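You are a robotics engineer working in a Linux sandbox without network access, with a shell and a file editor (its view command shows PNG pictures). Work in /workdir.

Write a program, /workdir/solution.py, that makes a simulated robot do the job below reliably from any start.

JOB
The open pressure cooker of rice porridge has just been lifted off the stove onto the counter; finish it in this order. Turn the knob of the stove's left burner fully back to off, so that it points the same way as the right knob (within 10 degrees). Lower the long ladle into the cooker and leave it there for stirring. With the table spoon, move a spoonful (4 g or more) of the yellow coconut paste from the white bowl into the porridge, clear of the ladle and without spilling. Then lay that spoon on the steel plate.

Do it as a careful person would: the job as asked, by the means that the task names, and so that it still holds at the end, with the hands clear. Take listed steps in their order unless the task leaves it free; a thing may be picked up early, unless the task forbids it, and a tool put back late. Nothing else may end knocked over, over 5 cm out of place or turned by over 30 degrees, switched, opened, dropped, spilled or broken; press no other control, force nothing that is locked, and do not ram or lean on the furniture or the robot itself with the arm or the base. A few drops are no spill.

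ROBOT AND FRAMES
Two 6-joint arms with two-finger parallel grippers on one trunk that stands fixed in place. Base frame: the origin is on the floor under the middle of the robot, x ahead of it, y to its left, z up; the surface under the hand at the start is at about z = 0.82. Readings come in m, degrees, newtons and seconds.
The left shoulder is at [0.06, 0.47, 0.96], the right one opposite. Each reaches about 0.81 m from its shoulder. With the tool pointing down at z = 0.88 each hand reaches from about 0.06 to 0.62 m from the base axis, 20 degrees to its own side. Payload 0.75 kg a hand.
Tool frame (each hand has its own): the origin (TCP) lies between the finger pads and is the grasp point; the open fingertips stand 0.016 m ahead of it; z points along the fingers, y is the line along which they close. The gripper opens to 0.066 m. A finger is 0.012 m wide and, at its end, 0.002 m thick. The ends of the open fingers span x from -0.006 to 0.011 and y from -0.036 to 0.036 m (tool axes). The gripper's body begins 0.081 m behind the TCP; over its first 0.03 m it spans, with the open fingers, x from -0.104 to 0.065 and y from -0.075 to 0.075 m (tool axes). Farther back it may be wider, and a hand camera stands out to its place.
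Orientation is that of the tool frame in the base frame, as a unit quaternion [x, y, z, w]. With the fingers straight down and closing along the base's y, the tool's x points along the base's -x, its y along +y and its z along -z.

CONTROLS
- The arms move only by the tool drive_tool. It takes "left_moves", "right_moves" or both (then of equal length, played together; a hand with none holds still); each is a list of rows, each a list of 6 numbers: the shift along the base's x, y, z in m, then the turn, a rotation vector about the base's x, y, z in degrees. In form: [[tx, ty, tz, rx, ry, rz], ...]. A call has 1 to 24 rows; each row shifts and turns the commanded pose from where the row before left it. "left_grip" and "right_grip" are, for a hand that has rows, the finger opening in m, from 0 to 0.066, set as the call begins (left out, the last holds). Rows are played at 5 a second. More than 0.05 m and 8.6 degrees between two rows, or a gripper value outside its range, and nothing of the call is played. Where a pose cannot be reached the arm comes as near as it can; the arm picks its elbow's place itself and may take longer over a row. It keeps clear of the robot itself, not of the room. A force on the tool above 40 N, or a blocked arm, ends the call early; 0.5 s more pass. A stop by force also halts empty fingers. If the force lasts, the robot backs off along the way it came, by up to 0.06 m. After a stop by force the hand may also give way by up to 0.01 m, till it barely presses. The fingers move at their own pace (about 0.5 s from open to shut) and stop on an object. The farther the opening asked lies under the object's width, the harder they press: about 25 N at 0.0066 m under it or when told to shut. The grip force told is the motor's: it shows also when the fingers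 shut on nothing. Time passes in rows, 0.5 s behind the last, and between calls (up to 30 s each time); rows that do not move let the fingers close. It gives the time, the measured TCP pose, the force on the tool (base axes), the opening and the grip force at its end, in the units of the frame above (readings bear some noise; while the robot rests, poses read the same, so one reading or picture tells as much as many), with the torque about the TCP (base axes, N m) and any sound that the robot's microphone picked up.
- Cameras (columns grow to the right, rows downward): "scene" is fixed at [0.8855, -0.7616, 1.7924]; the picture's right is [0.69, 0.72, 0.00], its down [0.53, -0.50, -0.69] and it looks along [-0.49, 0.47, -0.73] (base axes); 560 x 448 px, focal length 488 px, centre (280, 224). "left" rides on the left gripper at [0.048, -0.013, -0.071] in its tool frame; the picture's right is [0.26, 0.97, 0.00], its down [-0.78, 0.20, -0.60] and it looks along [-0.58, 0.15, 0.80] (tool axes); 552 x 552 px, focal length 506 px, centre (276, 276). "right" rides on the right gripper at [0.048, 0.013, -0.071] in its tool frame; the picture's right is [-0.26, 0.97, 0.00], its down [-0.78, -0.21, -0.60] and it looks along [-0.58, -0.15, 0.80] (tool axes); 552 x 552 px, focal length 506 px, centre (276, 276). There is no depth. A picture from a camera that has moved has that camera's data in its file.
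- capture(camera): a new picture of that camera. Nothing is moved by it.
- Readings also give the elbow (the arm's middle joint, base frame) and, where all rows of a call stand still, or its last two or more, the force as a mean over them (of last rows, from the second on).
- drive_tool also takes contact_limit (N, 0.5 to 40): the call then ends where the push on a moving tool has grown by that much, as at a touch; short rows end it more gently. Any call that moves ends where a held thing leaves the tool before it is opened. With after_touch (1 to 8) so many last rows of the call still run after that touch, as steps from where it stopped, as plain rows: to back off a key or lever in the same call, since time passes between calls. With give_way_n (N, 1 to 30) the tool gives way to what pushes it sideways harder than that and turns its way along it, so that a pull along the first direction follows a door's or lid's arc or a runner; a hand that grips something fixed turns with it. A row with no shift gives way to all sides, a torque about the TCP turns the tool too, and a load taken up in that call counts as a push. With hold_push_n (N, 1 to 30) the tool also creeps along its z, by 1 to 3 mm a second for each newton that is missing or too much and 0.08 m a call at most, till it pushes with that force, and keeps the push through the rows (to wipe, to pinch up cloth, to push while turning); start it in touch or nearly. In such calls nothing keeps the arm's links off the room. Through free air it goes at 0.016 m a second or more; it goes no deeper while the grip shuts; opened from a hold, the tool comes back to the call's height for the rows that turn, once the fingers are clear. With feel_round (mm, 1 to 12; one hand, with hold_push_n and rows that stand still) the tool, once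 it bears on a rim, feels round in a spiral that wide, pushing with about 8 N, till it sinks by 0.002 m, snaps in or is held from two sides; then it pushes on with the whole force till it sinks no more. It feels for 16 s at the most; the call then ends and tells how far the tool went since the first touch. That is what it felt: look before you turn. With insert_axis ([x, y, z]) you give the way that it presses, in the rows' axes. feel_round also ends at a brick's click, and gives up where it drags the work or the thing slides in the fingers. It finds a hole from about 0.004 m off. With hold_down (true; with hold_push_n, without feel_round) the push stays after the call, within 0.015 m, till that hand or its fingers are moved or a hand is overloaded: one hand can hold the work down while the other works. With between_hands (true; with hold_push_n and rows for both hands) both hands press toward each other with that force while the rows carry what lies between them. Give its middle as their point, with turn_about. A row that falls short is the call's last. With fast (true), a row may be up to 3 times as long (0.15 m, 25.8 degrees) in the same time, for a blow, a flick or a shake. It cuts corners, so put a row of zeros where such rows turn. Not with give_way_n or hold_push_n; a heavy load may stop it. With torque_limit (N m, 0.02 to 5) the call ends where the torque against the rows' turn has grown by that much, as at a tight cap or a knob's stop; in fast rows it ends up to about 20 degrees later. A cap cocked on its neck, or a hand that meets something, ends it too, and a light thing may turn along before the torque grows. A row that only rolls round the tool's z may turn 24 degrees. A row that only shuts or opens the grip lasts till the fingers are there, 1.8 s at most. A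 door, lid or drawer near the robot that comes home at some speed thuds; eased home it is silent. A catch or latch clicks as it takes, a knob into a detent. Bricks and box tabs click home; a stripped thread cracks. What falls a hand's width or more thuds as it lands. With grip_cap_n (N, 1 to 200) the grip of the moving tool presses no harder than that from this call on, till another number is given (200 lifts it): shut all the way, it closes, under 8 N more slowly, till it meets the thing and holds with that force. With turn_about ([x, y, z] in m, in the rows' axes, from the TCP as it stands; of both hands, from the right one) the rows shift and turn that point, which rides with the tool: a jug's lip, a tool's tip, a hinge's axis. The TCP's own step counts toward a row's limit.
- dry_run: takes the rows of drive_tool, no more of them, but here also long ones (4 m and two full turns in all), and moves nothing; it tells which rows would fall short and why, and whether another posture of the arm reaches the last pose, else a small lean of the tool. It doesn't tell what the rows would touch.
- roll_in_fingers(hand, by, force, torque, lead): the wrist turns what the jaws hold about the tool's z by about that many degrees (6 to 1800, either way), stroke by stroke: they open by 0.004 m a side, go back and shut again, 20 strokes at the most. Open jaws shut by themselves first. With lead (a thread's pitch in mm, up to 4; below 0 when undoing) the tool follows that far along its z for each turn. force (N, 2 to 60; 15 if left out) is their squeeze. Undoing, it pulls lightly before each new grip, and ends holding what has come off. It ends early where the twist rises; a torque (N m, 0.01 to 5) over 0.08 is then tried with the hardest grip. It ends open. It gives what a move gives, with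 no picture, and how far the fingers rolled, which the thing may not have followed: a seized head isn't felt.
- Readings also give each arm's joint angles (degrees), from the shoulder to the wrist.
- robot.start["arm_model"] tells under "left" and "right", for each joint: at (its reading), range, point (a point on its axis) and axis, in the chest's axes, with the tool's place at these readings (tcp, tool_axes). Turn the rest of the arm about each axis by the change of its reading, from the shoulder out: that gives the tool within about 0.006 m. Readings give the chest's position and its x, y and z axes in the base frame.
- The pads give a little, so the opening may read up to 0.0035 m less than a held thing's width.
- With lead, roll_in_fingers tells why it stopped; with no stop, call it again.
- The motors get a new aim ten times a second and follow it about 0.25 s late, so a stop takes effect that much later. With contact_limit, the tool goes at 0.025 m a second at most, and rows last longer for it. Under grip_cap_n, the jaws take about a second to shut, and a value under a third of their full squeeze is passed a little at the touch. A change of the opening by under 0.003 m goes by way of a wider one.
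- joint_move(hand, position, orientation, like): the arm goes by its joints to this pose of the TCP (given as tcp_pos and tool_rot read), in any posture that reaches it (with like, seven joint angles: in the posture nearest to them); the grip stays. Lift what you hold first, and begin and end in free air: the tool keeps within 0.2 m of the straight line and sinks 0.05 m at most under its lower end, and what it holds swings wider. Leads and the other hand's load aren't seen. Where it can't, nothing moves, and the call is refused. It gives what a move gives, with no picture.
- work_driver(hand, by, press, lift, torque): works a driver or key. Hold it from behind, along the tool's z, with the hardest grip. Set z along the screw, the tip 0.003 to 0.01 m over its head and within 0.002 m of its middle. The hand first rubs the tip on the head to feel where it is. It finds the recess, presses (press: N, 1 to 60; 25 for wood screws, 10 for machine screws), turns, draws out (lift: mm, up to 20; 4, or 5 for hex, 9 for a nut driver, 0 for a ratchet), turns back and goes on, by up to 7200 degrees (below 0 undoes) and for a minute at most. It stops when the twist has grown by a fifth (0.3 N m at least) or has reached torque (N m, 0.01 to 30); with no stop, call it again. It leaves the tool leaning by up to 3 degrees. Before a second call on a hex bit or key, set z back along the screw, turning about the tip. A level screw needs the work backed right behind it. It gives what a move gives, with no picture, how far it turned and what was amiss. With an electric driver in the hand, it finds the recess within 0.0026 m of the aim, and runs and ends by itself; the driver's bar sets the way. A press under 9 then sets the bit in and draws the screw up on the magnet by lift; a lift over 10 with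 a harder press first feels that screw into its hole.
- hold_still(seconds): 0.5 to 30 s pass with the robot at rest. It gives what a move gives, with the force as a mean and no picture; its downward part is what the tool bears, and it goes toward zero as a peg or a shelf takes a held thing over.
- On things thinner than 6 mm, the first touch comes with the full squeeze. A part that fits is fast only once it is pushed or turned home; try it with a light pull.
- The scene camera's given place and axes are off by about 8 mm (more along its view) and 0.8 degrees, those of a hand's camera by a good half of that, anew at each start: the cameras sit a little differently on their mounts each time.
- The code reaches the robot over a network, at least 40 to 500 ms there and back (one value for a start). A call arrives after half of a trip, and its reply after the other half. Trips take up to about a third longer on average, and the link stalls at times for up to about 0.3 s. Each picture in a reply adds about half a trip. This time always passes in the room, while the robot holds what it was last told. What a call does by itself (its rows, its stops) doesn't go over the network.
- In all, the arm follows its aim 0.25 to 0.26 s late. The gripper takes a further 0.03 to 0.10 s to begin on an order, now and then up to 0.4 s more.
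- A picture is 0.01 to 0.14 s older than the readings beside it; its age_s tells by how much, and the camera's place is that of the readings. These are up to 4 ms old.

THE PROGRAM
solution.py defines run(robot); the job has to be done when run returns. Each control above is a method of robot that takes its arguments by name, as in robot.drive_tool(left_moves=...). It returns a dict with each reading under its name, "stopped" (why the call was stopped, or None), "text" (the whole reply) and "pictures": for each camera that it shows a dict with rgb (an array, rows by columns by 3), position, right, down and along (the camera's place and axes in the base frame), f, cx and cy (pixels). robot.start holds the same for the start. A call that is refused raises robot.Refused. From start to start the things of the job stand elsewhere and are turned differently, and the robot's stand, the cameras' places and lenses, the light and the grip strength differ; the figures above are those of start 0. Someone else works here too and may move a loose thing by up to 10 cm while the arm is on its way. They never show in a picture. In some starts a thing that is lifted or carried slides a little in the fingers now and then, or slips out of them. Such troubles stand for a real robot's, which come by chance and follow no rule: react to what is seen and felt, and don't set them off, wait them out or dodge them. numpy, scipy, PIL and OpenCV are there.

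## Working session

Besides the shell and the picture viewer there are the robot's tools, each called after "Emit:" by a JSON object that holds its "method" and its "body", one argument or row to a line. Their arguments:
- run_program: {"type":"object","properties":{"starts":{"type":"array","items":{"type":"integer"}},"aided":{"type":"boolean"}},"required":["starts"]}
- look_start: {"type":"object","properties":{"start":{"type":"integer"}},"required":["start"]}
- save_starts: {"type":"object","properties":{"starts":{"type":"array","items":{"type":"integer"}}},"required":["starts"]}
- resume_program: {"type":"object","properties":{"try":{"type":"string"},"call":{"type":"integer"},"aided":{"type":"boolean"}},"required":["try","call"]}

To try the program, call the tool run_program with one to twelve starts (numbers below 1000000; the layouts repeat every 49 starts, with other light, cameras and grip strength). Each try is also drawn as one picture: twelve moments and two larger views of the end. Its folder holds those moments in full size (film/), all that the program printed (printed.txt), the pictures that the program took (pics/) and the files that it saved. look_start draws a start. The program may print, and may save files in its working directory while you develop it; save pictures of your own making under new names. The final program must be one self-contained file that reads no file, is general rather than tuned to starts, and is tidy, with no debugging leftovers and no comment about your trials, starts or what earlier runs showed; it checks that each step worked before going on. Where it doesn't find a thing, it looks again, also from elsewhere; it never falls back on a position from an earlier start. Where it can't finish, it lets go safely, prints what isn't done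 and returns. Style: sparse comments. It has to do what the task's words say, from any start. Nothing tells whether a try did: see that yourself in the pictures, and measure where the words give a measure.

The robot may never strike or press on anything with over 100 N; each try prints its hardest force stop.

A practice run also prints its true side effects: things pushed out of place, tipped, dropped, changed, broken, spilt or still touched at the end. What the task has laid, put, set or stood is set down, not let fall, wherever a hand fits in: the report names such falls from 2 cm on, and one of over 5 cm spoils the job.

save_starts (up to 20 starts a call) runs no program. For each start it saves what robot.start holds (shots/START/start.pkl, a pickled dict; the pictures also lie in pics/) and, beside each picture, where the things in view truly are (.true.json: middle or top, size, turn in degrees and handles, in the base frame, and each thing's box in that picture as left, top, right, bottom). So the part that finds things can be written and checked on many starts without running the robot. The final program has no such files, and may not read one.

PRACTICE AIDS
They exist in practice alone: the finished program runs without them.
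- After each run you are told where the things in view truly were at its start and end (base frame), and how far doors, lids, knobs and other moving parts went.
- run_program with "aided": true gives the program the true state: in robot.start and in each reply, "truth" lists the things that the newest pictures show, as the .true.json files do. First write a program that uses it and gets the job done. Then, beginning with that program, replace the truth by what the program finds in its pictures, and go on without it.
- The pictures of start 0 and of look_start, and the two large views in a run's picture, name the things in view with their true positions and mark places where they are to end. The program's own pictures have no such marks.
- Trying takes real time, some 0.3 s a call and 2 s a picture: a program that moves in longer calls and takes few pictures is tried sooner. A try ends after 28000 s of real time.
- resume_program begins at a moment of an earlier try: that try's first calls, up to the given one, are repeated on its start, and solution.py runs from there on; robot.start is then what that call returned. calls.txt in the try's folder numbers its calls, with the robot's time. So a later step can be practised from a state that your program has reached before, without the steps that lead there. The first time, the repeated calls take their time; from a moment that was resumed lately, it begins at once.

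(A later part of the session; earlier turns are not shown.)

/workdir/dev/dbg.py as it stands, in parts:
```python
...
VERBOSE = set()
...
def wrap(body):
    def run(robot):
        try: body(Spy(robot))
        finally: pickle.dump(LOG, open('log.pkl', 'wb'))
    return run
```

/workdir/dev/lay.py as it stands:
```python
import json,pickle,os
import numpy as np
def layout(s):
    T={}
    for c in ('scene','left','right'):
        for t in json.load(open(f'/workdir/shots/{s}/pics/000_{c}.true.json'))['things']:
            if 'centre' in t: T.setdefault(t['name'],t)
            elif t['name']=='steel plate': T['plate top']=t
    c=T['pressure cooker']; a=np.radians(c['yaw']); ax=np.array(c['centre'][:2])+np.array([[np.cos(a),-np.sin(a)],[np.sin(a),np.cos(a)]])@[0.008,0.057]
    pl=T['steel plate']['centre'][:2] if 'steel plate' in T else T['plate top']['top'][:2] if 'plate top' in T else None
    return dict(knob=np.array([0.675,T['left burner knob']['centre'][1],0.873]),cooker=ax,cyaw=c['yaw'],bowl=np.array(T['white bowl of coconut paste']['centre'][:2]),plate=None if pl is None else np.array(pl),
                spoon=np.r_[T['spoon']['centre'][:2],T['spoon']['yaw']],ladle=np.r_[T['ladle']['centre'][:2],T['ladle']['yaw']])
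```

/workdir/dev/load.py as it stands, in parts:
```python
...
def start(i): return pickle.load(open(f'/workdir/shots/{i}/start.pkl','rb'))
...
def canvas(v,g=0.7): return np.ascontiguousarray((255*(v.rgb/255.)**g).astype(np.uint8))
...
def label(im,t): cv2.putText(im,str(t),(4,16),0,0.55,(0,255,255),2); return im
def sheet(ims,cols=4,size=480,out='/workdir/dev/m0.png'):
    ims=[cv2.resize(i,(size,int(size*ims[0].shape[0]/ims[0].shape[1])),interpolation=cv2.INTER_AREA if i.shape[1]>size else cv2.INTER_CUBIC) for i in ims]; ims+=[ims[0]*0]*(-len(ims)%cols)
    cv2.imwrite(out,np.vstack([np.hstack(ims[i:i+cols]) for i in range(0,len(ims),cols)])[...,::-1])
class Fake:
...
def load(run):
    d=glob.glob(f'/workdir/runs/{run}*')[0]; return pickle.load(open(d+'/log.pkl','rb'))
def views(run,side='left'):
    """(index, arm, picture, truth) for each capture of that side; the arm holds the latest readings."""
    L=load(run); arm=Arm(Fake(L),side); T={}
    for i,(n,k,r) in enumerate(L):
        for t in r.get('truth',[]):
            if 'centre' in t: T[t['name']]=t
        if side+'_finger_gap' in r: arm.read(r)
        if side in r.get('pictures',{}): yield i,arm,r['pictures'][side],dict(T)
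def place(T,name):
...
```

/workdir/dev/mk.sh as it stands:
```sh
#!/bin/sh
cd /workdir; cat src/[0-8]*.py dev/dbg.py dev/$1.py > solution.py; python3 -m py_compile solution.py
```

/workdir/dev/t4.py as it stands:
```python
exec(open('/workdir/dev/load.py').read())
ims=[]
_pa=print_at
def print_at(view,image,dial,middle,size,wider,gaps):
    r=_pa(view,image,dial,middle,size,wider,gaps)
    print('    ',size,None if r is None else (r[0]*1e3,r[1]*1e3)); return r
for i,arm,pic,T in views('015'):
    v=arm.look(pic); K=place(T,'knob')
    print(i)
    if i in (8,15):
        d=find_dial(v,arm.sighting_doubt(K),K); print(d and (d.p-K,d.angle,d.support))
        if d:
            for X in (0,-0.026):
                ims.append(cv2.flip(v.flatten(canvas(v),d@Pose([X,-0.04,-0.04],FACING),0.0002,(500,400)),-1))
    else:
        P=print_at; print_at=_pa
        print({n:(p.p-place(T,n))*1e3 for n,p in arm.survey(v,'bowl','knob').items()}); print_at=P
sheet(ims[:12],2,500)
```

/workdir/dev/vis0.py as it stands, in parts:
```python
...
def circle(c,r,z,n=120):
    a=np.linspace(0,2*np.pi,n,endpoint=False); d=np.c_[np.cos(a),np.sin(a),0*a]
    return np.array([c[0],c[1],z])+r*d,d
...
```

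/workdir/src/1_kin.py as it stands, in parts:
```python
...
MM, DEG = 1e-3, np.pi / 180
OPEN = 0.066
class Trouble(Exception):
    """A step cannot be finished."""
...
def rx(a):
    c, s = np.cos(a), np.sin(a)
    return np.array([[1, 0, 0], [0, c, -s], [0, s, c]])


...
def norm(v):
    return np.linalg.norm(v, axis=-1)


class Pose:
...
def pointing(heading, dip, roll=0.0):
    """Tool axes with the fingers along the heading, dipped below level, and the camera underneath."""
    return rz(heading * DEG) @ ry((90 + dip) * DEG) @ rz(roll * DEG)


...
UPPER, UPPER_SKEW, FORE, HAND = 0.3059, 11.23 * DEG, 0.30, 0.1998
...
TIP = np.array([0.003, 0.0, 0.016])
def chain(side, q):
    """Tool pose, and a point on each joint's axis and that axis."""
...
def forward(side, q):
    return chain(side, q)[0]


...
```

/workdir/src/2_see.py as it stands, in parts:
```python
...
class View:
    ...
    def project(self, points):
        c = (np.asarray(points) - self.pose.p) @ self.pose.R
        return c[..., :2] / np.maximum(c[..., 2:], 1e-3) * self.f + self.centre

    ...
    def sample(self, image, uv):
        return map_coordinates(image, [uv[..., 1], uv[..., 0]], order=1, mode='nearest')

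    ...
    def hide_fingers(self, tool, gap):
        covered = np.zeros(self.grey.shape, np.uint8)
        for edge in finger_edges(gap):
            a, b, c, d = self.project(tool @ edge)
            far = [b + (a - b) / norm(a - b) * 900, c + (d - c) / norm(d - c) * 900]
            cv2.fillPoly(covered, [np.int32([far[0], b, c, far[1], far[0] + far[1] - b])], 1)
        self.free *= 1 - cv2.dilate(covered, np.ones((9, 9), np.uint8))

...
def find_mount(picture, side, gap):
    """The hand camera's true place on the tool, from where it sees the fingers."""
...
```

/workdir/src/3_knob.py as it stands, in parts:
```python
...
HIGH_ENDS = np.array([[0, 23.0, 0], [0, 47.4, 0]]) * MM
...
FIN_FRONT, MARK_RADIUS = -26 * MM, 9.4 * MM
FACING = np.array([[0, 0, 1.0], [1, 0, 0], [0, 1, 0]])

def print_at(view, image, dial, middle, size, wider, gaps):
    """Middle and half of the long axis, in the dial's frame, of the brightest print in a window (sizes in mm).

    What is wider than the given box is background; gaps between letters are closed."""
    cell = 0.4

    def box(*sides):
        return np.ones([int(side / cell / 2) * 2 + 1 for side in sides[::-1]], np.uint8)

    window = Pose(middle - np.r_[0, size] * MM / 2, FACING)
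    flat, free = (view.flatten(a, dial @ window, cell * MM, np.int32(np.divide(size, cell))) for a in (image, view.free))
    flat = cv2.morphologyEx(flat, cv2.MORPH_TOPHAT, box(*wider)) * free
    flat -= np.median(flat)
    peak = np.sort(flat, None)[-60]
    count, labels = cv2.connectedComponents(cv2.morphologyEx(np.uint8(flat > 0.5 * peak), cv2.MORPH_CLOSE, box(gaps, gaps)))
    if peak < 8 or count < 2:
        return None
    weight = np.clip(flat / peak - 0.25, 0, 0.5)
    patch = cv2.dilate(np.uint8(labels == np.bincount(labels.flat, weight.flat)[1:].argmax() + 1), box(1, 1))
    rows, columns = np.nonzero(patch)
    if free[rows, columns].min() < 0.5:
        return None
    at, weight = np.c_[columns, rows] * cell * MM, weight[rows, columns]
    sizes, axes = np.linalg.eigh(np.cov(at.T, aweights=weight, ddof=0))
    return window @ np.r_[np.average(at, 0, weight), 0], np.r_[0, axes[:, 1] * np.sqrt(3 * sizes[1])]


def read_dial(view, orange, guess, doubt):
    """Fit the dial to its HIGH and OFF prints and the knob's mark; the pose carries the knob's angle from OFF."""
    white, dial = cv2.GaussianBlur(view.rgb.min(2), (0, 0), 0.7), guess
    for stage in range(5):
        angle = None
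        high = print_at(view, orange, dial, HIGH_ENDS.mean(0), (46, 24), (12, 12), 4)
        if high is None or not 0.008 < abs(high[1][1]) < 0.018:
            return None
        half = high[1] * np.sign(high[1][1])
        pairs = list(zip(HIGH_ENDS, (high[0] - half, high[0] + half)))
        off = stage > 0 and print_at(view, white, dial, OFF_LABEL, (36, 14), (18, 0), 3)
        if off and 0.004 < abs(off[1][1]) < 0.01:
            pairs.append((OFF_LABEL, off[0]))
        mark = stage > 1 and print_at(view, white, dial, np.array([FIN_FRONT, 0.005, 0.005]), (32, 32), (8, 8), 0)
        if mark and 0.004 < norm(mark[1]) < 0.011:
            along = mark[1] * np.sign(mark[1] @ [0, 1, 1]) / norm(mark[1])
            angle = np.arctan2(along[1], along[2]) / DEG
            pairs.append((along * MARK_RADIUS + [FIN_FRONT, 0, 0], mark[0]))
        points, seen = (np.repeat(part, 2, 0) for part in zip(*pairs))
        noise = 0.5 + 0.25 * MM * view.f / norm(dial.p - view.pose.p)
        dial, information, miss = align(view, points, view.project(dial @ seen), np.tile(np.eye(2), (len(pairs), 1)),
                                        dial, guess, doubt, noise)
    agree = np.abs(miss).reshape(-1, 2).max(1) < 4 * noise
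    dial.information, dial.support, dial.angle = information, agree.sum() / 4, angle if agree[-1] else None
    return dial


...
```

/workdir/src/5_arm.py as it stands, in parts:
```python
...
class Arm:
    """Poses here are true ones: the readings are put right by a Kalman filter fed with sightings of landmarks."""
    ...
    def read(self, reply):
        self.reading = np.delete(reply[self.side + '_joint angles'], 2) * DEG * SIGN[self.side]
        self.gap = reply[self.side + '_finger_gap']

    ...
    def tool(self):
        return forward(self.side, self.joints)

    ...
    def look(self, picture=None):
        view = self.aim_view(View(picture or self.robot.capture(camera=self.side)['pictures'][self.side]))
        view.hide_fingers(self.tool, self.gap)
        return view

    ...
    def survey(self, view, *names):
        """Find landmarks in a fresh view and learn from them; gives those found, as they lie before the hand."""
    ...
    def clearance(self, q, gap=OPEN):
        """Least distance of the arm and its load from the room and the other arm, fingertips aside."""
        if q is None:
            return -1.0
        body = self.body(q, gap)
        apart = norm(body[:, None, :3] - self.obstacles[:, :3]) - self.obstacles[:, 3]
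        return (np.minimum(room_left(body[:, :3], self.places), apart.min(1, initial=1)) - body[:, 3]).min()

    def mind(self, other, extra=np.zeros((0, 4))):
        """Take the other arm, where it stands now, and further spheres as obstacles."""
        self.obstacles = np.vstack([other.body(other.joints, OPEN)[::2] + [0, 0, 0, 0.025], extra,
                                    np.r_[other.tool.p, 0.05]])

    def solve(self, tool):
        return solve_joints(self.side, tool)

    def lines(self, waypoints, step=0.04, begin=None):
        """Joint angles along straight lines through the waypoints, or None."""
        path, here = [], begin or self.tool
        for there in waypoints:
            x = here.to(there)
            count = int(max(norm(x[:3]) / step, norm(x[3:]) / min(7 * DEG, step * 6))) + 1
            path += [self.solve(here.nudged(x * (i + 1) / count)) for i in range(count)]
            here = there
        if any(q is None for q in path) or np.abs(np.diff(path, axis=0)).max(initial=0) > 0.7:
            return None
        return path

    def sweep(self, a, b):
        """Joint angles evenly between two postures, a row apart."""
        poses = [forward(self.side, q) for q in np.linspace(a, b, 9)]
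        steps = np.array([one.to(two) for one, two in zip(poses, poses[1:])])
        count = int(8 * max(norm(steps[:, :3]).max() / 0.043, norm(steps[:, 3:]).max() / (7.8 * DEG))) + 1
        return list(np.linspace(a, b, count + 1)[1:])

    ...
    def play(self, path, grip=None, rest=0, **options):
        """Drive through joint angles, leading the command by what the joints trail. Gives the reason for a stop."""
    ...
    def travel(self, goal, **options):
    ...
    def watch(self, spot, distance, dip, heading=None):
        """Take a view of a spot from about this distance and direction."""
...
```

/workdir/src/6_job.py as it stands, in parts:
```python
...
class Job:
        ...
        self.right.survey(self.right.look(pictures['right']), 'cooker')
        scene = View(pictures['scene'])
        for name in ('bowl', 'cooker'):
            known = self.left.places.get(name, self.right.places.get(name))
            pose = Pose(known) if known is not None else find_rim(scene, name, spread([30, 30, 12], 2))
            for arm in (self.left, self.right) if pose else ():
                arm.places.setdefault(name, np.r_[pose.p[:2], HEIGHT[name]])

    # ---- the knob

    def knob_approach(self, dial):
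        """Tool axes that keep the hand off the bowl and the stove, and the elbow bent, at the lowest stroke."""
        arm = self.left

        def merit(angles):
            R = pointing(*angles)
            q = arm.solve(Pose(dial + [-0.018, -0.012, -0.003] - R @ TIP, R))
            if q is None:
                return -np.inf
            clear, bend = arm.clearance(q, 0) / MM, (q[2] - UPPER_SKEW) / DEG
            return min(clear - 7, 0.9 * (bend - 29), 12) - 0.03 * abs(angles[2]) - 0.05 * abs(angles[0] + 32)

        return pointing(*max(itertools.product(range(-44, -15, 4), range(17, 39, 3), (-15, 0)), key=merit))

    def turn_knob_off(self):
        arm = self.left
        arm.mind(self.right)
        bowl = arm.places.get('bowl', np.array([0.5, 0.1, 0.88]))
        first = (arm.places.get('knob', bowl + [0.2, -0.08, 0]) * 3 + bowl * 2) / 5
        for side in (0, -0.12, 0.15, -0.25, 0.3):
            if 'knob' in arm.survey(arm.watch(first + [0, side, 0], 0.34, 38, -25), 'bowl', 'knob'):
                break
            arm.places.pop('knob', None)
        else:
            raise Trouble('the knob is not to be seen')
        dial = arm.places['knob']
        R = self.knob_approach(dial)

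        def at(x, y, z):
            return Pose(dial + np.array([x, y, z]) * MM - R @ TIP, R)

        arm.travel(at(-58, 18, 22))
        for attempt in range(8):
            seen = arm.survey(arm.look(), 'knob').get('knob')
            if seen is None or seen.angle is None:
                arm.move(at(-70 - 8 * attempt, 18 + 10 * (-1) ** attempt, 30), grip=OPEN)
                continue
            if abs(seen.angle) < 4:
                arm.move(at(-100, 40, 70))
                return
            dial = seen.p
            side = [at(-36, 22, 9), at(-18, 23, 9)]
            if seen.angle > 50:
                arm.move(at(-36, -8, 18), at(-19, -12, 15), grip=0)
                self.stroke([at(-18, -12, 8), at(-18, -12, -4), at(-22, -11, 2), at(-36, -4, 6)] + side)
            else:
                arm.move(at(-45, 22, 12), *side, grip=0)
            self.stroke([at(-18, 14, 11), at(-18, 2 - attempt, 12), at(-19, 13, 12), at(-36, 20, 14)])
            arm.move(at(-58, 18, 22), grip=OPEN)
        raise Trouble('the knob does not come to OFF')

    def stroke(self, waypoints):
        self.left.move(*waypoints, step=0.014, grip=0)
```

```bash
cd /workdir; python3 - <<'E'
import re
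s=open('src/3_knob.py').read()
s=s.replace('''def print_at(view, image, dial, middle, size, wider, gaps):''','''def print_at(view, image, dial, middle, size, wider, gaps, axes=FACING):''')
s=s.replace("window = Pose(middle - np.r_[0, size] * MM / 2, FACING)","window = Pose(middle - axes @ np.r_[size, 0] * MM / 2, axes)")
s=s.replace('''    sizes, axes = np.linalg.eigh(np.cov(at.T, aweights=weight, ddof=0))
    return window @ np.r_[np.average(at, 0, weight), 0], np.r_[0, axes[:, 1] * np.sqrt(3 * sizes[1])]
''','''    sizes, directions = np.linalg.eigh(np.cov(at.T, aweights=weight, ddof=0))
    half = directions[:, 1] * np.sign(directions[0, 1]) * np.sqrt(3 * sizes[1])
    return window @ np.r_[np.average(at, 0, weight), 0], axes[:, :2] @ half


def find_mark(view, white, dial):
    """The white line on the knob's fin: bright, with the fin dark on both sides and at its other end."""
    turns = np.array([rx((90 - angle) * DEG) @ FACING for angle in range(-20, 125, 5)])
    strips = np.array([[(r + shift, side, 0) for r in range(-4, 5, 2)]
                       for shift, side in ((0, 0), (0, 3.3), (0, -3.3), (-14, 0))]) * MM
    shifts = np.array(list(itertools.product([0], range(-4, 5), range(-4, 5)))) * MM + [FIN_FRONT, 0, 0]
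    middles = turns[:, None, :, 0] * MARK_RADIUS + shifts
    points = middles[:, :, None, None] + np.einsum('aij,spj->aspi', turns, strips)[:, None]
    level = np.log(view.sample(white, view.project(dial @ points)) + 15).mean(-1)
    score = level[..., 0] - level[..., 1:].max(-1)
    a, b = np.unravel_index(score.argmax(), score.shape)
    return print_at(view, white, dial, middles[a, b], (22, 9), (8, 8), 0, turns[a]) if score[a, b] > 0.12 else None
''')
s=s.replace('''        half = high[1] * np.sign(high[1][1])
        pairs = list(zip(HIGH_ENDS, (high[0] - half, high[0] + half)))''','''        pairs = list(zip(HIGH_ENDS, (high[0] - high[1], high[0] + high[1])))''')
s=s.replace("0.008 < abs(high[1][1]) < 0.018","0.008 < high[1][1] < 0.018").replace("0.004 < abs(off[1][1]) < 0.01","0.004 < off[1][1] < 0.01")
s=s.replace("mark = stage > 1 and print_at(view, white, dial, np.array([FIN_FRONT, 0.005, 0.005]), (32, 32), (8, 8), 0)","mark = stage > 2 and find_mark(view, white, dial)")
s=s.replace("along = mark[1] * np.sign(mark[1] @ [0, 1, 1]) / norm(mark[1])","along = mark[1] / norm(mark[1])")
open('src/3_knob.py','w').write(s)
E
cd dev; python3 t4.py; python3 t3.py
```

```text
0
{'bowl': array([-4.78, -6.53, -0.04]), 'knob': array([ -7.35, -11.04,  -0.67])}
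2
{'bowl': array([-3.51,  0.33, -0.19]), 'knob': array([-2.95, -0.85, -1.38])}
4
{}
6
{'bowl': array([-3.28, -0.08, -0.32]), 'knob': array([-0.31, -4.46, -2.39])}
8
     (46, 24) (array([ 0.  , 31.18,  0.11]), array([ 0.  , 11.55,  0.02]))
     (46, 24) (array([ 0. , 35.2, -0. ]), array([ 0.  , 12.17,  0.02]))
     (36, 14) (array([ 0.  , -1.85, 24.66]), array([ 0.  ,  8.24, -0.62]))
     (46, 24) (array([ 0. , 35.6, -0.1]), array([ 0.  , 11.7 ,  0.06]))
     (36, 14) (array([ 0.  , -0.09, 23.5 ]), array([ 0.  ,  7.93, -0.56]))
     (46, 24) (array([ 0.  , 35.61, -0.11]), array([ 0.  , 11.69,  0.06]))
     (36, 14) (array([ 0.  , -0.06, 23.48]), array([ 0.  ,  7.93, -0.56]))
0 0.14 None
1 0.13 None
2 0.11 (array([  0.8 , -27.25,   0.23]), array([ 0.13, -0.04, -0.6 ]), np.float64(90.7), np.float64(1.0))
3 0.11 (array([20.11, -1.66,  2.5 ]), array([ 1.05, -0.97, -1.12]), np.float64(88.1), np.float64(1.0))
4 0.11 (array([-11.88, -27.04,  -3.64]), array([ 0.28,  0.15, -0.84]), np.float64(88.6), np.float64(1.0))
5 0.10 (array([ -5.85, -30.82,  -0.99]), array([ 1.01, -0.32, -1.41]), np.float64(87.9), np.float64(1.0))
near (array([ 1.34, -1.95,  1.91]), array([ 1.62, -2.12, -3.55]), np.float64(88.8), np.float64(1.0))
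near None
near None
near None
near (array([ 0.73, -1.37,  1.31]), array([ 2.47, -1.04, -1.92]), np.float64(5.4), np.float64(1.0))
6 0.11 (array([-18.69,  15.22,  -4.64]), array([-1.2 ,  0.99,  0.55]), np.float64(88.7), np.float64(1.0))
7 0.13 (array([ -3.83, -10.32,   0.28]), array([-0.66,  0.37,  0.19]), np.float64(89.5), np.float64(1.0))
8 0.11 (array([ 6.87,  0.55, -0.68]), array([ 1.03, -0.59, -1.27]), np.float64(89.1), np.float64(1.0))
9 0.11 (array([23.47, 27.36,  2.94]), array([ 0.39, -0.72, -0.07]), np.float64(89.4), np.float64(1.0))
10 0.12 (array([-7.92, 12.23, -3.83]), array([-1.74,  1.01,  1.01]), np.float64(89.5), np.float64(1.0))
11 0.14 (array([56.91, 18.93,  7.65]), array([ 0.51, -0.27,  1.43]), np.float64(90.0), np.float64(1.0))
12 0.11 (array([ 13.3 , -31.07,   2.43]), array([ 1.49, -0.97, -1.3 ]), np.float64(88.8), np.float64(1.0))
13 0.11 (array([-12.18,   7.12,  -4.14]), array([-0.69,  0.64,  0.51]), np.float64(88.2), np.float64(1.0))
14 0.14 None
15 0.12 (array([39.45,  7.44,  6.42]), array([ 0.96, -0.8 , -0.02]), np.float64(91.1), np.float64(1.0))
16 0.11 (array([-15.01, -16.57,  -2.48]), array([-0.56,  0.52, -0.12]), np.float64(88.3), np.float64(1.0))
17 0.11 (array([29.06, 21.64,  5.39]), array([ 1.27, -1.08, -0.77]), np.float64(89.4), np.float64(1.0))
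18 0.12 (array([ 9.  ,  5.22, -0.29]), array([ 0.88, -0.6 , -1.06]), np.float64(89.5), np.float64(1.0))
19 0.10 (array([18.99, 20.71,  2.45]), array([ 0.48, -0.54, -0.73]), np.float64(89.1), np.float64(1.0))
20 0.11 (array([-18.84, -13.89,  -3.77]), array([-0.22,  0.61, -0.63]), np.float64(87.9), np.float64(1.0))
21 0.12 (array([-60.71,  -7.78,  -6.1 ]), array([-2.16,  0.95,  1.07]), np.float64(89.2), np.float64(0.75))
22 0.10 (array([ -9.18, -22.2 ,  -1.39]), array([-0.57,  0.79, -0.33]), np.float64(89.1), np.float64(1.0))
23 0.18 (array([ 42.44, -13.23,   6.49]), array([ 1.04, -0.69, -0.26]), np.float64(90.1), np.float64(1.0))
24 0.13 (array([ 1.03, -1.87,  0.15]), array([ 0.44, -0.19, -0.78]), np.float64(88.3), np.float64(1.0))
25 0.10 (array([-28.39, -19.6 ,  -4.28]), array([-1.23,  1.09,  0.61]), np.float64(88.4), np.float64(0.75))
26 0.12 (array([ 13.35, -27.61,   0.9 ]), array([-1.19,  0.09,  0.89]), np.float64(90.1), np.float64(1.0))
27 0.11 (array([ 7.9 , 47.73,  0.95]), array([-0.99,  0.29,  0.92]), np.float64(90.5), np.float64(1.0))
28 0.11 None
29 0.11 None
30 0.12 (array([ -2.68, -28.94,  -0.28]), array([ 1.46, -0.64, -1.48]), np.float64(88.7), np.float64(1.0))
31 0.11 (array([ 38.11, -14.42,   4.28]), array([ 1.27, -0.69, -0.99]), np.float64(90.1), np.float64(1.0))
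32 0.10 (array([ 4.2 , 13.93, -0.72]), array([ 1.05, -0.37, -1.19]), np.float64(88.6), np.float64(1.0))
33 0.14 (array([18.73,  0.26,  1.54]), array([ 1.56, -1.12, -1.39]), np.float64(87.4), np.float64(1.0))
34 0.11 (array([28.11, 13.42,  6.59]), array([ 0.78, -0.55,  0.12]), np.float64(90.3), np.float64(1.0))
35 0.18 (array([22.02,  5.45,  1.51]), array([-0.65, -0.25,  0.73]), np.float64(91.7), np.float64(1.0))
36 0.14 (array([-0.33, 15.06, -2.2 ]), array([ 1.78, -0.32, -1.57]), np.float64(89.3), np.float64(1.0))
37 0.11 (array([22.57, 14.28,  0.85]), array([ 3.13, -1.55, -2.57]), np.float64(87.5), np.float64(1.0))
38 0.11 (array([ 0.78, 14.16, -2.84]), array([-1.13,  0.51,  0.34]), np.float64(91.8), np.float64(1.0))
39 0.09 NoneTraceback (most recent call last):
  File "/workdir/dev/t4.py", line 11, in <module>
    d=find_dial(v,arm.sighting_doubt(K),K); print(d and (d.p-K,d.angle,d.support))
  File "/workdir/src/3_knob.py", line 91, in find_dial
    found.append(read_dial(view, orange, Pose(place), doubt))
                 ~~~~~~~~~^^^^^^^^^^^^^^^^^^^^^^^^^^^^^^^^^^
  File "/workdir/src/3_knob.py", line 64, in read_dial
    mark = stage > 2 and find_mark(view, white, dial)
                         ~~~~~~~~~^^^^^^^^^^^^^^^^^^^
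  File "/workdir/src/3_knob.py", line 49, in find_mark
    return print_at(view, white, dial, middles[a, b], (22, 9), (8, 8), 0, turns[a]) if score[a, b] > 0.12 else None
           ~~~~~~~~^^^^^^^^^^^^^^^^^^^^^^^^^^^^^^^^^^^^^^^^^^^^^^^^^^^^^^^^^^^^^^^^
TypeError: print_at() takes 7 positional arguments but 8 were given
```

```bash
cd /workdir/dev; cat > t4.py <<'E'
exec(open('/workdir/dev/load.py').read())
for i,arm,pic,T in views('015'):
    v=arm.look(pic); K=place(T,'knob')
    print(i,{n:((p.p-place(T,n))*1e3,getattr(p,'angle',0),p.support) for n,p in arm.survey(v,'bowl','knob').items()})
for e in pickle.load(open('../runs/009_start5/log.pkl','rb')): print(e['arms']['left'][3])
print(T['left burner knob'])
E
python3 t4.py
cat > t5.py <<'E'
exec(open('/workdir/dev/load.py').read())
arm=Arm(Fake([(0,0,start(5))]),'left')
for i in range(40):
    L=layout(i); arm.places={'knob':L['knob'],'bowl':np.r_[L['bowl'],0.879],'cooker':np.r_[L['cooker'],0.96]}
    best=[]
    for a in itertools.product(range(-52,-11,4),range(17,48,3),(-20,0,20)):
        R=pointing(*a); q=arm.solve(Pose(L['knob']+[-0.018,-0.012,-0.007]-R@TIP,R))
        if q is None or q[4]<8*DEG or abs(q[3])>80*DEG: continue
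        c=arm.clearance(q,0)/MM; b=(q[2]-UPPER_SKEW)/DEG
        best.append((min(c-7,0.9*(b-29),12)-0.03*abs(a[2])-0.05*abs(a[0]+30)-0.02*abs(q[3]/DEG),a,c,b,q[3]/DEG,q[4]/DEG))
    m=max(best); print(i,L['knob'][1],L['bowl'],m[1],np.array(m[2:]))
E
python3 t5.py
```

```text
0 {'bowl': (array([-4.78, -6.53, -0.04]), 0, np.float64(0.8623188405797102)), 'knob': (array([ -7.35, -11.04,  -0.67]), np.float64(88.27192503283916), np.float64(1.0))}
2 {'bowl': (array([-3.51,  0.33, -0.19]), 0, np.float64(1.0)), 'knob': (array([-2.95, -0.85, -1.38]), np.float64(88.9436366756042), np.float64(1.0))}
4 {}
6 {'bowl': (array([-3.28, -0.08, -0.32]), 0, np.float64(0.984375)), 'knob': (array([-0.31, -4.46, -2.39]), np.float64(89.09513330110822), np.float64(1.0))}
8 {'knob': (array([ 0.87,  0.9 , -0.33]), np.float64(89.66035246642562), np.float64(1.0))}
10 {'knob': (array([-0.45,  0.52, -0.49]), np.float64(90.01074635556142), np.float64(1.0))}
15 {'knob': (array([-0.21,  0.9 ,  0.78]), np.float64(89.60388199560461), np.float64(1.0))}
0.0661
0.0661
0.0661
0.0657
{'name': 'left burner knob', 'centre': [0.666, 0.02, 0.873], 'handles': [[0.656, 0.02, 0.873]], 'moves': 'turns', 'axis': [-1.0, 0.0, 0.0], 'pivot': [0.674, 0.02, 0.873], 'now': 90.3, 'shut_open': [0.0, 180.0]}
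0 -0.03 [0.49 0.04] (-52, 20, 0) [  1.3   26.07 -68.32  15.43]
1 0.02 [0.49 0.17] (-32, 26, 0) [27.97 43.1  55.56  8.39]
2 0.02 [0.49 0.1 ] (-24, 32, -20) [10.04 33.43 40.17 23.83]
3 0.02 [0.49 0.11] (-28, 32, -20) [11.22 35.52 33.02 19.99]
4 0.02 [0.47 0.09] (-44, 29, 0) [ 15.96  40.07 -35.38  12.63]
5 0.02 [0.47 0.13] (-32, 26, 0) [27.97 43.1  55.56  8.39]
6 0.02 [0.45 0.12] (-32, 26, 0) [27.97 43.1  55.56  8.39]
7 0.07 [0.48 0.16] (-32, 38, 0) [19.15 45.43  8.04 19.51]
8 0.02 [0.49 0.12] (-32, 29, -20) [16.72 40.33 33.15 12.08]
9 0.07 [0.49 0.22] (-32, 38, 0) [39.77 45.43  8.04 19.51]
10 0.02 [0.5  0.15] (-32, 26, 0) [24.14 43.1  55.56  8.39]
11 0.02 [0.47 0.13] (-32, 26, 0) [27.97 43.1  55.56  8.39]
12 0.02 [0.43 0.1 ] (-32, 26, 0) [27.97 43.1  55.56  8.39]
13 0.07 [0.41 0.12] (-36, 38, 0) [22.68 45.51 -4.32 19.31]
14 0.02 [0.49 0.15] (-32, 26, 0) [27.97 43.1  55.56  8.39]
15 0.02 [0.47 0.13] (-32, 26, 0) [27.97 43.1  55.56  8.39]
16 0.07 [0.47 0.18] (-32, 38, 0) [33.71 45.43  8.04 19.51]
17 -0.03 [0.5  0.07] (-40, 23, 0) [ 5.83 27.08  5.03  8.69]
18 0.02 [0.47 0.13] (-32, 26, 0) [27.97 43.1  55.56  8.39]
19 0.02 [0.48 0.11] (-28, 26, -20) [19.02 42.   64.25 12.91]
20 0.02 [0.49 0.13] (-36, 29, -20) [20.82 40.89 11.31  9.87]
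21 0.02 [0.49 0.12] (-32, 29, -20) [16.71 40.33 33.15 12.08]
22 0.07 [0.48 0.16] (-32, 38, -20) [19.59 45.52  7.82 19.44]
23 0.07 [0.47 0.18] (-32, 38, 0) [33.71 45.43  8.04 19.51]
24 0.02 [0.45 0.16] (-48, 26, 0) [ 22.64  41.62 -64.54  13.68]
25 0.02 [0.47 0.1 ] (-24, 26, -20) [19.09 40.09 66.72 17.84]
26 0.02 [0.5  0.13] (-24, 26, 0) [18.21 39.87 66.43 17.97]
27 0.02 [0.49 0.2 ] (-32, 26, 0) [27.97 43.1  55.56  8.39]
28 0.02 [0.5  0.18] (-32, 26, 0) [27.97 43.1  55.56  8.39]
29 0.02 [0.49 0.11] (-28, 32, -20) [12.16 35.52 33.02 19.99]
30 0.02 [0.47 0.13] (-32, 26, 0) [27.97 43.1  55.56  8.39]
31 0.02 [0.5  0.06] (-44, 38, 20) [  4.4   27.01 -12.9   29.25]
32 0.02 [0.5  0.15] (-32, 26, 0) [24.64 43.1  55.56  8.39]
33 0.02 [0.47 0.13] (-32, 26, 0) [27.97 43.1  55.56  8.39]
34 0.02 [0.49 0.1 ] (-28, 32, -20) [10.92 35.52 33.02 19.99]
35 0.02 [0.49 0.11] (-28, 29, -20) [16.72 39.08 45.53 15.77]
36 0.02 [0.48 0.11] (-28, 29, -20) [16.3  39.08 45.53 15.77]
37 0.02 [0.5  0.11] (-28, 32, -20) [11.78 35.52 33.02 19.99]
38 0.02 [0.47 0.12] (-32, 26, 0) [22.03 43.1  55.56  8.39]
39 -0.03 [0.47 0.04] (-40, 23, 0) [11.17 27.08  5.03  8.69]
```

```bash
cd /workdir/dev; cat > t4.py <<'E'
exec(open('/workdir/dev/load.py').read())
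st=start(5); L=layout(5); side='left'; ims=[]
m=find_mount(st['pictures'][side],side,st[side+'_finger_gap'])
for e in pickle.load(open('../runs/009_start5/log.pkl','rb')):
    q,_,_,gap=e['arms']['left']; tool=forward('left',q); v=View(e['r']['pictures']['left'],tool@m); v.hide_fingers(tool,gap)
    im=canvas(v); im[v.free<0.5]//=2; cv2.circle(im,tuple(np.int32(v.project(L['knob'])).tolist()),4,(255,0,0),-1); ims.append(im)
sheet(ims,4,400)
E
python3 t4.py
```

```text
(no output)
```

View /workdir/dev/m0.png

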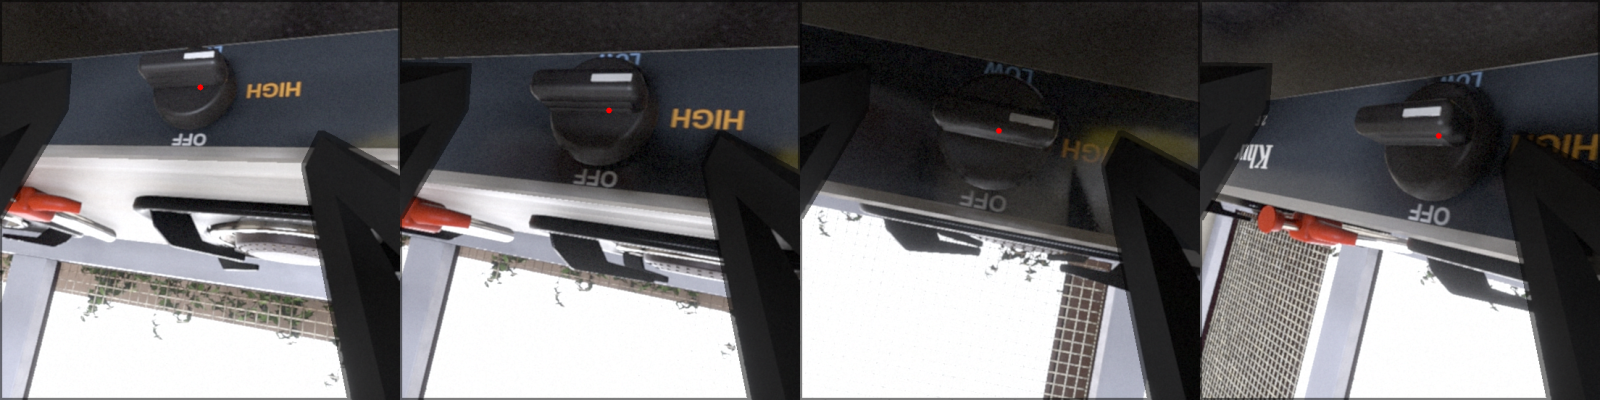

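```bash
cd /workdir; python3 - <<'E'
s=open('src/5_arm.py').read()
s=s.replace('''    def lines(self, waypoints, step=0.04, begin=None):''','''    def with_tips_at(self, q, point):
        """The posture with the same wrist angles that has the fingertips at this point."""
        q = q.copy()
        for _ in range(10):
            tool, points, axes = chain(self.side, q)
            step = np.linalg.solve(np.cross(axes[:3], tool @ TIP - points[:3]).T, point - tool @ TIP)
            q[:3] += step / max(1, norm(step) / 0.3)
        return q

    def lines(self, waypoints, step=0.04, begin=None):''')
open('src/5_arm.py','w').write(s)
s=open('src/6_job.py').read()
s=s[:s.index('    # ---- the knob')]+'''    # ---- the knob

    def knob_posture(self):
        """For the end of the downward stroke: the hand off the bowl and the stove, elbow and wrist not straight."""
        arm, best = self.left, (-np.inf, None)
        for heading, dip, roll in itertools.product(range(-52, -19, 4), range(17, 42, 3), (-20, 0, 20)):
            R = pointing(heading, dip, roll)
            q = arm.solve(Pose(arm.places['knob'] + [-0.018, -0.012, -0.007] - R @ TIP, R))
            if q is not None and q[4] > 8 * DEG and abs(q[3]) < 80 * DEG:
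                _, _, elbow, forearm, wrist, _ = q / DEG
                merit = (min(arm.clearance(q, 0) / MM - 7, 0.9 * (elbow - 40), 10) + 0.15 * min(wrist, 20)
                         - 0.03 * abs(roll) - 0.06 * abs(heading + 30) - 0.02 * abs(forearm))
                best = max(best, (merit, q), key=lambda pair: pair[0])
        if best[1] is None:
            raise Trouble('the knob is out of reach')
        return best[1]

    def turn_knob_off(self):
        arm = self.left
        arm.mind(self.right)
        for side in (0, 0.15, -0.15, 0.3, 0):
            if 'knob' not in arm.places:
                arm.survey(arm.watch(np.array([0.62, side, 0.87]), 0.26, 32, -22), 'bowl', 'knob')
        if 'knob' not in arm.places:
            raise Trouble('the knob is not to be seen')
        posture = self.knob_posture()

        def at(x, y, z, nod=0):
            return arm.with_tips_at(posture + np.eye(6)[4] * nod * DEG, arm.places['knob'] + np.array([x, y, z]) * MM)

        if norm(arm.tool.p - arm.places['knob']) > 0.25:
            arm.travel(forward('left', at(-125, 55, 80, 22)))
            arm.survey(arm.look(), 'bowl', 'knob')
            posture = self.knob_posture()
        standing = (-54, 14, 38, 10)
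        arm.travel(forward('left', at(*standing)))
        for attempt in range(10):
            seen = arm.survey(arm.look(), 'knob').get('knob')
            if seen is None or seen.angle is None:
                arm.play(arm.sweep(arm.joints, at(-75 - 6 * attempt, 25 + 15 * (-1) ** attempt, 55, 15)), grip=OPEN)
                continue
            if abs(seen.angle) < 4:
                arm.play(arm.sweep(arm.joints, at(-110, 50, 90, 22)))
                return
            # Shut fingers press the fin's right end down, then its left end over to upright.
            down = [(-42, 2, 30, 6), (-28, -10, 22, 2), (-18, -12, 17), (-18, -12, 8), (-18, -12, -3),
                    (-18, -12, -9 - attempt), (-18, -12, -9 - attempt), (-28, -10, 4), (-40, 0, 8)]
            across = [(-39, 20, 9), (-28, 27, 7), (-18, 27, 6), (-18, 17, 8), (-18, 6, 11), (-18, -attempt, 12),
                      (-18, -attempt, 12), (-19, 14, 14), (-34, 20, 20, 3), standing]
            lead = down if seen.angle > 52 else [(-48, 16, 26, 6), (-44, 18, 16, 2)]
            arm.play([at(*point) for point in lead + across], grip=0)
            arm.play([], grip=OPEN, rest=1)
        raise Trouble('the knob does not come to OFF')
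'''
open('src/6_job.py','w').write(s)
E
cat > dev/x1.py <<'E'
VERBOSE |= {'see', 'move', 'knob'}
def body(robot):
    t = time.process_time(); job = Job(robot); print('init', round(time.process_time() - t, 2))
    job.turn_knob_off()
    robot.hold_still(seconds=12)
run = wrap(body)
E
dev/mk.sh x1
```

```text
(no output)
```

Emit:
{"method": "run_program", "body": {
  "starts": [5,0,31],
  "aided": true
}}

```text
start 5: the program ran to its end; ended at 31 s after 12 calls; force stops 0; side effects: none; picture: runs/016_start5/film.png
truly, at the start (base frame, m): left burner knob middle [0.666, 0.02, 0.873], turned to 90.0 degrees (shut 0.0, open 180.0); ladle middle [0.298, -0.397, 0.825], turned -89.0 degrees; pressure cooker middle [0.432, -0.177, 0.89], turned 0.0 degrees; spoon middle [0.269, 0.115, 0.829], turned -86.0 degrees; white bowl of coconut paste middle [0.47, 0.13, 0.85], turned -90.0 degrees; steel plate top [0.357, 0.365, 0.821], turned 96.0 degrees; steel plate middle [0.357, 0.365, 0.83], turned 96.0 degrees
truly, at the end (base frame, m): left burner knob middle [0.666, 0.02, 0.873], turned to -0.0 degrees (shut 0.0, open 180.0); ladle middle [0.298, -0.397, 0.825], turned -89.0 degrees; pressure cooker middle [0.432, -0.177, 0.89], turned 0.0 degrees; spoon middle [0.269, 0.115, 0.829], turned -86.0 degrees; white bowl of coconut paste middle [0.47, 0.13, 0.85], turned -90.0 degrees; steel plate top [0.357, 0.365, 0.821], turned 96.0 degrees; lighter button middle [0.717, -0.133, 0.916], slid to -0.0 (shut 0.0, open 0.014); left burner head middle [0.844, 0.05, 0.914], turned -90.0 degrees; pressure weight middle [0.735, 0.265, 0.837], turned -90.0 degrees; left pan support middle [0.844, 0.05, 0.919], turned -90.0 degrees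; gas lighter middle [0.805, -0.139, 0.915], turned -94.0 degrees; gas stove middle [0.824, -0.147, 0.867], turned -90.0 degrees; steel plate middle [0.357, 0.365, 0.83], turned 96.0 degrees; right burner knob middle [0.666, -0.291, 0.873], turned to 0.0 degrees (shut 0.0, open 180.0)
truly, parts that move: left burner knob turns from 0 (shut) to 180 (open) degrees: 90 at the start, -0 to 90 on the way, -0 at the end; lighter button slides from 0 (shut) to 14 (open) mm: -0 at the start, -0 to -0 on the way, -0 at the end; right burner knob turns from 0 (shut) to 180 (open) degrees: 0 at the start, 0 to 0 on the way, 0 at the end
 see l t=0.0 #0 bowl:[-4.3 -7.8 -0.9]s0.86 plate:[ 3.8 -8.1  1. ]s1.00 knob:[ -8.2 -12.8  -0.7]s1.00 ang 88.3/90.0 missing [] [ 0.1  0.   0.  -0.1  0.3 -2.1  0. ]
 see r t=0.0 #0 cooker:[-5.2 -0.7 -0.4]s0.97 missing [] [-0.  -0.6 -0.3  2.   1.1  0.1 -0. ]
init 0.73
 go l t=3.4 #1 n=10 err [-1.3 -0.1 -1.1] F 9 q3 76 knob 90.0
 see l t=3.4 #2 knob:[-4.6  0.2 -0.4]s1.00 ang 89.0/90.0 missing ['bowl'] [-0.2  0.   0.1 -0.   0.4 -3.9 -0. ]
 go l t=5.3 #3 n=5 err [ 4.2  1.6 -2.6] F 7 q3 60 knob 90.0
 see l t=5.3 #4 knob:[-1.2 -0.  -0.3]s1.00 ang 90.2/90.0 missing [] [-0.1  0.   0.1 -0.   0.3 -4.  -0. ]
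 go l t=9.9 #5 n=19 err [ 0.7 -3.7  8.9] F 26 q3 60 knob 56.8
 see l t=11.1 #7 knob:[-0.3 -0.1  0.1]s1.00 ang 56.4/56.8 missing [] [-0.1  0.   0.1  0.   0.3 -4.  -0. ]
   !! t=15.8 call 8 ['heard: click']
 go l t=15.8 #8 n=19 err [ 2.7 -2.  -3.1] F 19 q3 59 knob -0.0
 see l t=16.9 #10 knob:[-0.7  0.5 -0. ]s0.75 ang 0.3/-0.0 missing [] [-0.1  0.   0.1  0.1  0.3 -3.9 -0. ]
 go l t=18.4 #11 n=3 err [-0.7  0.8 -0.5] F 24 q3 71 knob -0.0

start 0: the program crashed; ended at 19 s after 23 calls; force stops 0; side effects: none; picture: runs/016_start0/film.png
truly, at the start (base frame, m): left burner knob middle [0.666, -0.03, 0.873], turned to 90.0 degrees (shut 0.0, open 180.0); ladle middle [0.322, -0.579, 0.825], turned -87.0 degrees; pressure cooker middle [0.506, -0.277, 0.89], turned 6.0 degrees; spoon middle [0.281, 0.014, 0.829], turned -72.0 degrees; white bowl of coconut paste middle [0.492, 0.043, 0.85], turned 138.0 degrees; steel plate top [0.358, 0.412, 0.821], turned 6.0 degrees; steel plate middle [0.358, 0.412, 0.83], turned 6.0 degrees; steel bowl middle [0.585, 0.46, 0.845], turned -90.0 degrees; steel bowl middle [0.58, 0.605, 0.845], turned -90.0 degrees
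truly, at the end (base frame, m): left burner knob middle [0.666, -0.03, 0.873], turned to 90.0 degrees (shut 0.0, open 180.0); ladle middle [0.322, -0.579, 0.825], turned -87.0 degrees; pressure cooker middle [0.506, -0.277, 0.89], turned 6.0 degrees; spoon middle [0.281, 0.014, 0.829], turned -72.0 degrees; white bowl of coconut paste middle [0.492, 0.043, 0.85], turned 138.0 degrees; lighter button middle [0.717, -0.182, 0.916], slid to -0.0 (shut 0.0, open 0.014); gas lighter middle [0.805, -0.189, 0.915], turned -94.0 degrees; left burner head middle [0.844, 0.0, 0.914], turned -90.0 degrees; left pan support middle [0.844, 0.0, 0.919], turned -90.0 degrees; pressure weight middle [0.735, 0.215, 0.837], turned -90.0 degrees; gas stove middle [0.824, -0.196, 0.867], turned -90.0 degrees; right burner knob middle [0.666, -0.341, 0.873], turned to 0.0 degrees (shut 0.0, open 180.0)
truly, parts that move: left burner knob turns from 0 (shut) to 180 (open) degrees: 90 at the start, 90 to 90 on the way, 90 at the end; lighter button slides from 0 (shut) to 14 (open) mm: -0 at the start, -0 to -0 on the way, -0 at the end; right burner knob turns from 0 (shut) to 180 (open) degrees: 0 at the start, 0 to 0 on the way, 0 at the end
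 see l t=0.0 #0 plate:[-0.8 -4.6  0.8]s1.00 missing ['bowl', 'knob'] [-0.   0.4  0.5  1.   0.   0.2 -0. ]
 see r t=0.0 #0  missing ['cooker'] [0. 0. 0. 0. 0. 0. 0.]
init 1.03
 go l t=4.5 #1 n=14 err [-1.1  1.7  0. ] F 20 q3 64 knob 90.0
 see l t=4.5 #2 bowl:[ 2.3  7.3 -0.4]s1.00 knob:[ 4.7  7.9 -0.2]s1.00 ang 91.0/90.0 missing [] [-0.   0.   0.4  1.8  0.2  2.7 -0. ]
 go l t=7.1 #3 n=8 err [ 1.  -2.1 -1.5] F 21 q3 49 knob 90.0
 see l t=7.1 #4  missing ['knob'] [-0.   0.   0.4  1.8  0.2  2.7 -0. ]
 go l t=8.4 #5 n=1 err [-1.4  0.2 -3.8] F 25 q3 59 knob 90.0
 see l t=8.4 #6  missing ['knob'] [-0.   0.   0.4  1.8  0.2  2.7 -0. ]
 go l t=9.6 #7 n=1 err [-0.3  0.6  5.2] F 23 q3 53 knob 90.0
 see l t=9.6 #8  missing ['knob'] [-0.   0.   0.4  1.8  0.2  2.7 -0. ]
 go l t=10.7 #9 n=1 err [ 0.4 -0.4 -4.5] F 24 q3 61 knob 90.0
 see l t=10.7 #10  missing ['knob'] [-0.   0.   0.4  1.8  0.2  2.7 -0. ]
 go l t=11.8 #11 n=1 err [1.1 1.4 4.3] F 22 q3 57 knob 90.0
 see l t=11.8 #12  missing ['knob'] [-0.   0.   0.4  1.8  0.2  2.7 -0. ]
 go l t=12.9 #13 n=1 err [-0.1 -1.4 -4.1] F 23 q3 64 knob 90.0
 see l t=12.9 #14  missing ['knob'] [-0.   0.   0.4  1.8  0.2  2.7 -0. ]
 go l t=14.1 #15 n=1 err [0.1 1.9 6. ] F 21 q3 60 knob 90.0
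 see l t=14.1 #16  missing ['knob'] [-0.   0.   0.4  1.8  0.2  2.7 -0. ]
 go l t=15.2 #17 n=1 err [-0.4 -2.5 -6. ] F 23 q3 66 knob 90.0
 see l t=15.2 #18  missing ['knob'] [-0.   0.   0.4  1.8  0.2  2.7 -0. ]
 go l t=16.4 #19 n=1 err [1.  2.9 3.9] F 22 q3 63 knob 90.0
 see l t=16.4 #20  missing ['knob'] [-0.   0.   0.4  1.8  0.2  2.7 -0. ]
 go l t=17.5 #21 n=1 err [ 1.4 -1.9 -4.2] F 23 q3 68 knob 90.0
 see l t=17.5 #22  missing ['knob'] [-0.   0.   0.4  1.8  0.2  2.7 -0. ]
 go l t=18.6 #23 n=1 err [-0.6  1.8  5.5] F 19 q3 65 knob 90.0
Traceback (most recent call last):
  File "solution.py", line 851, in run
    try: body(Spy(robot))
         ~~~~^^^^^^^^^^^^
  File "solution.py", line 857, in body
    job.turn_knob_off()
    ~~~~~~~~~~~~~~~~~^^
  File "solution.py", line 805, in turn_knob_off
    raise Trouble('the knob does not come to OFF')
<run_path>.Trouble: the knob does not come to OFF

start 31: the program crashed; ended at 25 s after 23 calls; force stops 0; side effects: the machine was left at fault (leak stove); picture: runs/016_start31/film.png
truly, at the start (base frame, m): left burner knob middle [0.666, 0.02, 0.873], turned to 90.0 degrees (shut 0.0, open 180.0); ladle middle [0.29, -0.165, 0.825], turned 98.0 degrees; pressure cooker middle [0.503, -0.3, 0.89], turned 12.0 degrees; spoon middle [0.32, 0.11, 0.829], turned -60.0 degrees; white bowl of coconut paste middle [0.499, 0.059, 0.85], turned -134.0 degrees; steel plate top [0.366, 0.364, 0.821], turned -63.0 degrees; steel plate middle [0.366, 0.364, 0.83], turned -63.0 degrees
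truly, at the end (base frame, m): left burner knob middle [0.666, 0.02, 0.873], turned to 90.0 degrees (shut 0.0, open 180.0); ladle middle [0.29, -0.165, 0.825], turned 98.0 degrees; pressure cooker middle [0.503, -0.3, 0.89], turned 12.0 degrees; spoon middle [0.32, 0.11, 0.829], turned -60.0 degrees; white bowl of coconut paste middle [0.499, 0.059, 0.85], turned -134.0 degrees; steel plate top [0.366, 0.364, 0.821], turned -63.0 degrees; lighter button middle [0.716, -0.132, 0.916], slid to -0.0 (shut 0.0, open 0.014); gas lighter middle [0.805, -0.139, 0.915], turned -94.0 degrees; left burner head middle [0.844, 0.05, 0.914], turned -90.0 degrees; left pan support middle [0.844, 0.05, 0.919], turned -90.0 degrees; pressure weight middle [0.735, 0.265, 0.837], turned -90.0 degrees; gas stove middle [0.824, -0.147, 0.867], turned -90.0 degrees; right burner knob middle [0.666, -0.291, 0.873], turned to 0.0 degrees (shut 0.0, open 180.0); steel plate middle [0.366, 0.364, 0.83], turned -63.0 degrees
truly, parts that move: left burner knob turns from 0 (shut) to 180 (open) degrees: 90 at the start, 90 to 90 on the way, 90 at the end; lighter button slides from 0 (shut) to 14 (open) mm: -0 at the start, -0 to -0 on the way, -0 at the end; right burner knob turns from 0 (shut) to 180 (open) degrees: 0 at the start, 0 to 0 on the way, 0 at the end
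 see l t=0.0 #0 bowl:[ -5.1 -15.1  -0.8]s1.00 plate:[  0.6 -16.8   1.1]s1.00 knob:[ -2.8 -18.1   0.5]s1.00 ang 89.8/90.0 missing [] [ 0.1  0.2  0.1 -2.9  0.1 -1.6  0. ]
 see r t=0.0 #0 cooker:[ 0.   7.2 -0.5]s0.86 missing [] [ 0.  -0.3 -0.1 -0.6  2.6 -0.7 -0. ]
init 0.9
 go l t=4.7 #1 n=15 err [-0.6  1.7 -3.7] F 6 q3 71 knob 90.0
 see l t=4.7 #2  missing ['bowl', 'knob'] [ 0.1  0.2  0.1 -2.9  0.1 -1.6  0. ]
 go l t=6.9 #3 n=3 err [0.2 0.2 1.7] F 21 q3 54 knob 90.0
 see l t=6.9 #4  missing ['knob'] [ 0.1  0.2  0.1 -2.9  0.1 -1.6  0. ]
 go l t=8.9 #5 n=1 err [ 0.8 -2.  -2.8] F 24 q3 61 knob 90.0
 see l t=8.9 #6  missing ['knob'] [ 0.1  0.2  0.1 -2.9  0.1 -1.6  0. ]
 go l t=10.8 #7 n=1 err [-0.4  0.8  2.5] F 22 q3 57 knob 90.0
 see l t=10.8 #8  missing ['knob'] [ 0.1  0.2  0.1 -2.9  0.1 -1.6  0. ]
 go l t=12.5 #9 n=1 err [ 0.1 -0.1 -4. ] F 23 q3 64 knob 90.0
 see l t=12.5 #10  missing ['knob'] [ 0.1  0.2  0.1 -2.9  0.1 -1.6  0. ]
 go l t=14.4 #11 n=1 err [-0.7  1.2  4.1] F 20 q3 60 knob 90.0
 see l t=14.4 #12  missing ['knob'] [ 0.1  0.2  0.1 -2.9  0.1 -1.6  0. ]
 go l t=16.1 #13 n=1 err [ 0.3 -2.  -3.5] F 23 q3 66 knob 90.0
 see l t=16.1 #14  missing ['knob'] [ 0.1  0.2  0.1 -2.9  0.1 -1.6  0. ]
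 go l t=18.0 #15 n=1 err [-0.5  2.4  2.8] F 21 q3 63 knob 90.0
 see l t=18.0 #16  missing ['knob'] [ 0.1  0.2  0.1 -2.9  0.1 -1.6  0. ]
 go l t=19.7 #17 n=1 err [ 0.8 -1.2 -2.2] F 22 q3 68 knob 90.0
 see l t=19.7 #18  missing ['knob'] [ 0.1  0.2  0.1 -2.9  0.1 -1.6  0. ]
 go l t=21.5 #19 n=1 err [-0.8  1.   2.7] F 19 q3 66 knob 90.0
 see l t=21.5 #20  missing ['knob'] [ 0.1  0.2  0.1 -2.9  0.1 -1.6  0. ]
 go l t=23.2 #21 n=1 err [ 0.2 -2.2 -3.5] F 20 q3 71 knob 90.0
 see l t=23.2 #22  missing ['knob'] [ 0.1  0.2  0.1 -2.9  0.1 -1.6  0. ]
 go l t=25.1 #23 n=1 err [-1.1  2.6  1.3] F 18 q3 68 knob 90.0
Traceback (most recent call last):
  File "solution.py", line 851, in run
    try: body(Spy(robot))
         ~~~~^^^^^^^^^^^^
  File "solution.py", line 857, in body
    job.turn_knob_off()
    ~~~~~~~~~~~~~~~~~^^
  File "solution.py", line 805, in turn_knob_off
    raise Trouble('the knob does not come to OFF')
<run_path>.Trouble: the knob does not come to OFF
```

```bash
cd /workdir/dev; cat > t4.py <<'E'
exec(open('/workdir/dev/load.py').read())
ims=[]
for run in sys.argv[1:]:
  for n,(i,arm,pic,T) in enumerate(views(run)):
    if n>4: break
    v=arm.look(pic); K=place(T,'knob'); f=arm.survey(v,'bowl','knob')
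    if n: ims.append(label(canvas(v),f"{run} {i} {list(f)}"))
sheet(ims[:12],4,440)
E
python3 t4.py 016_start5 016_start0 016_start31
```

```text
(no output)
```

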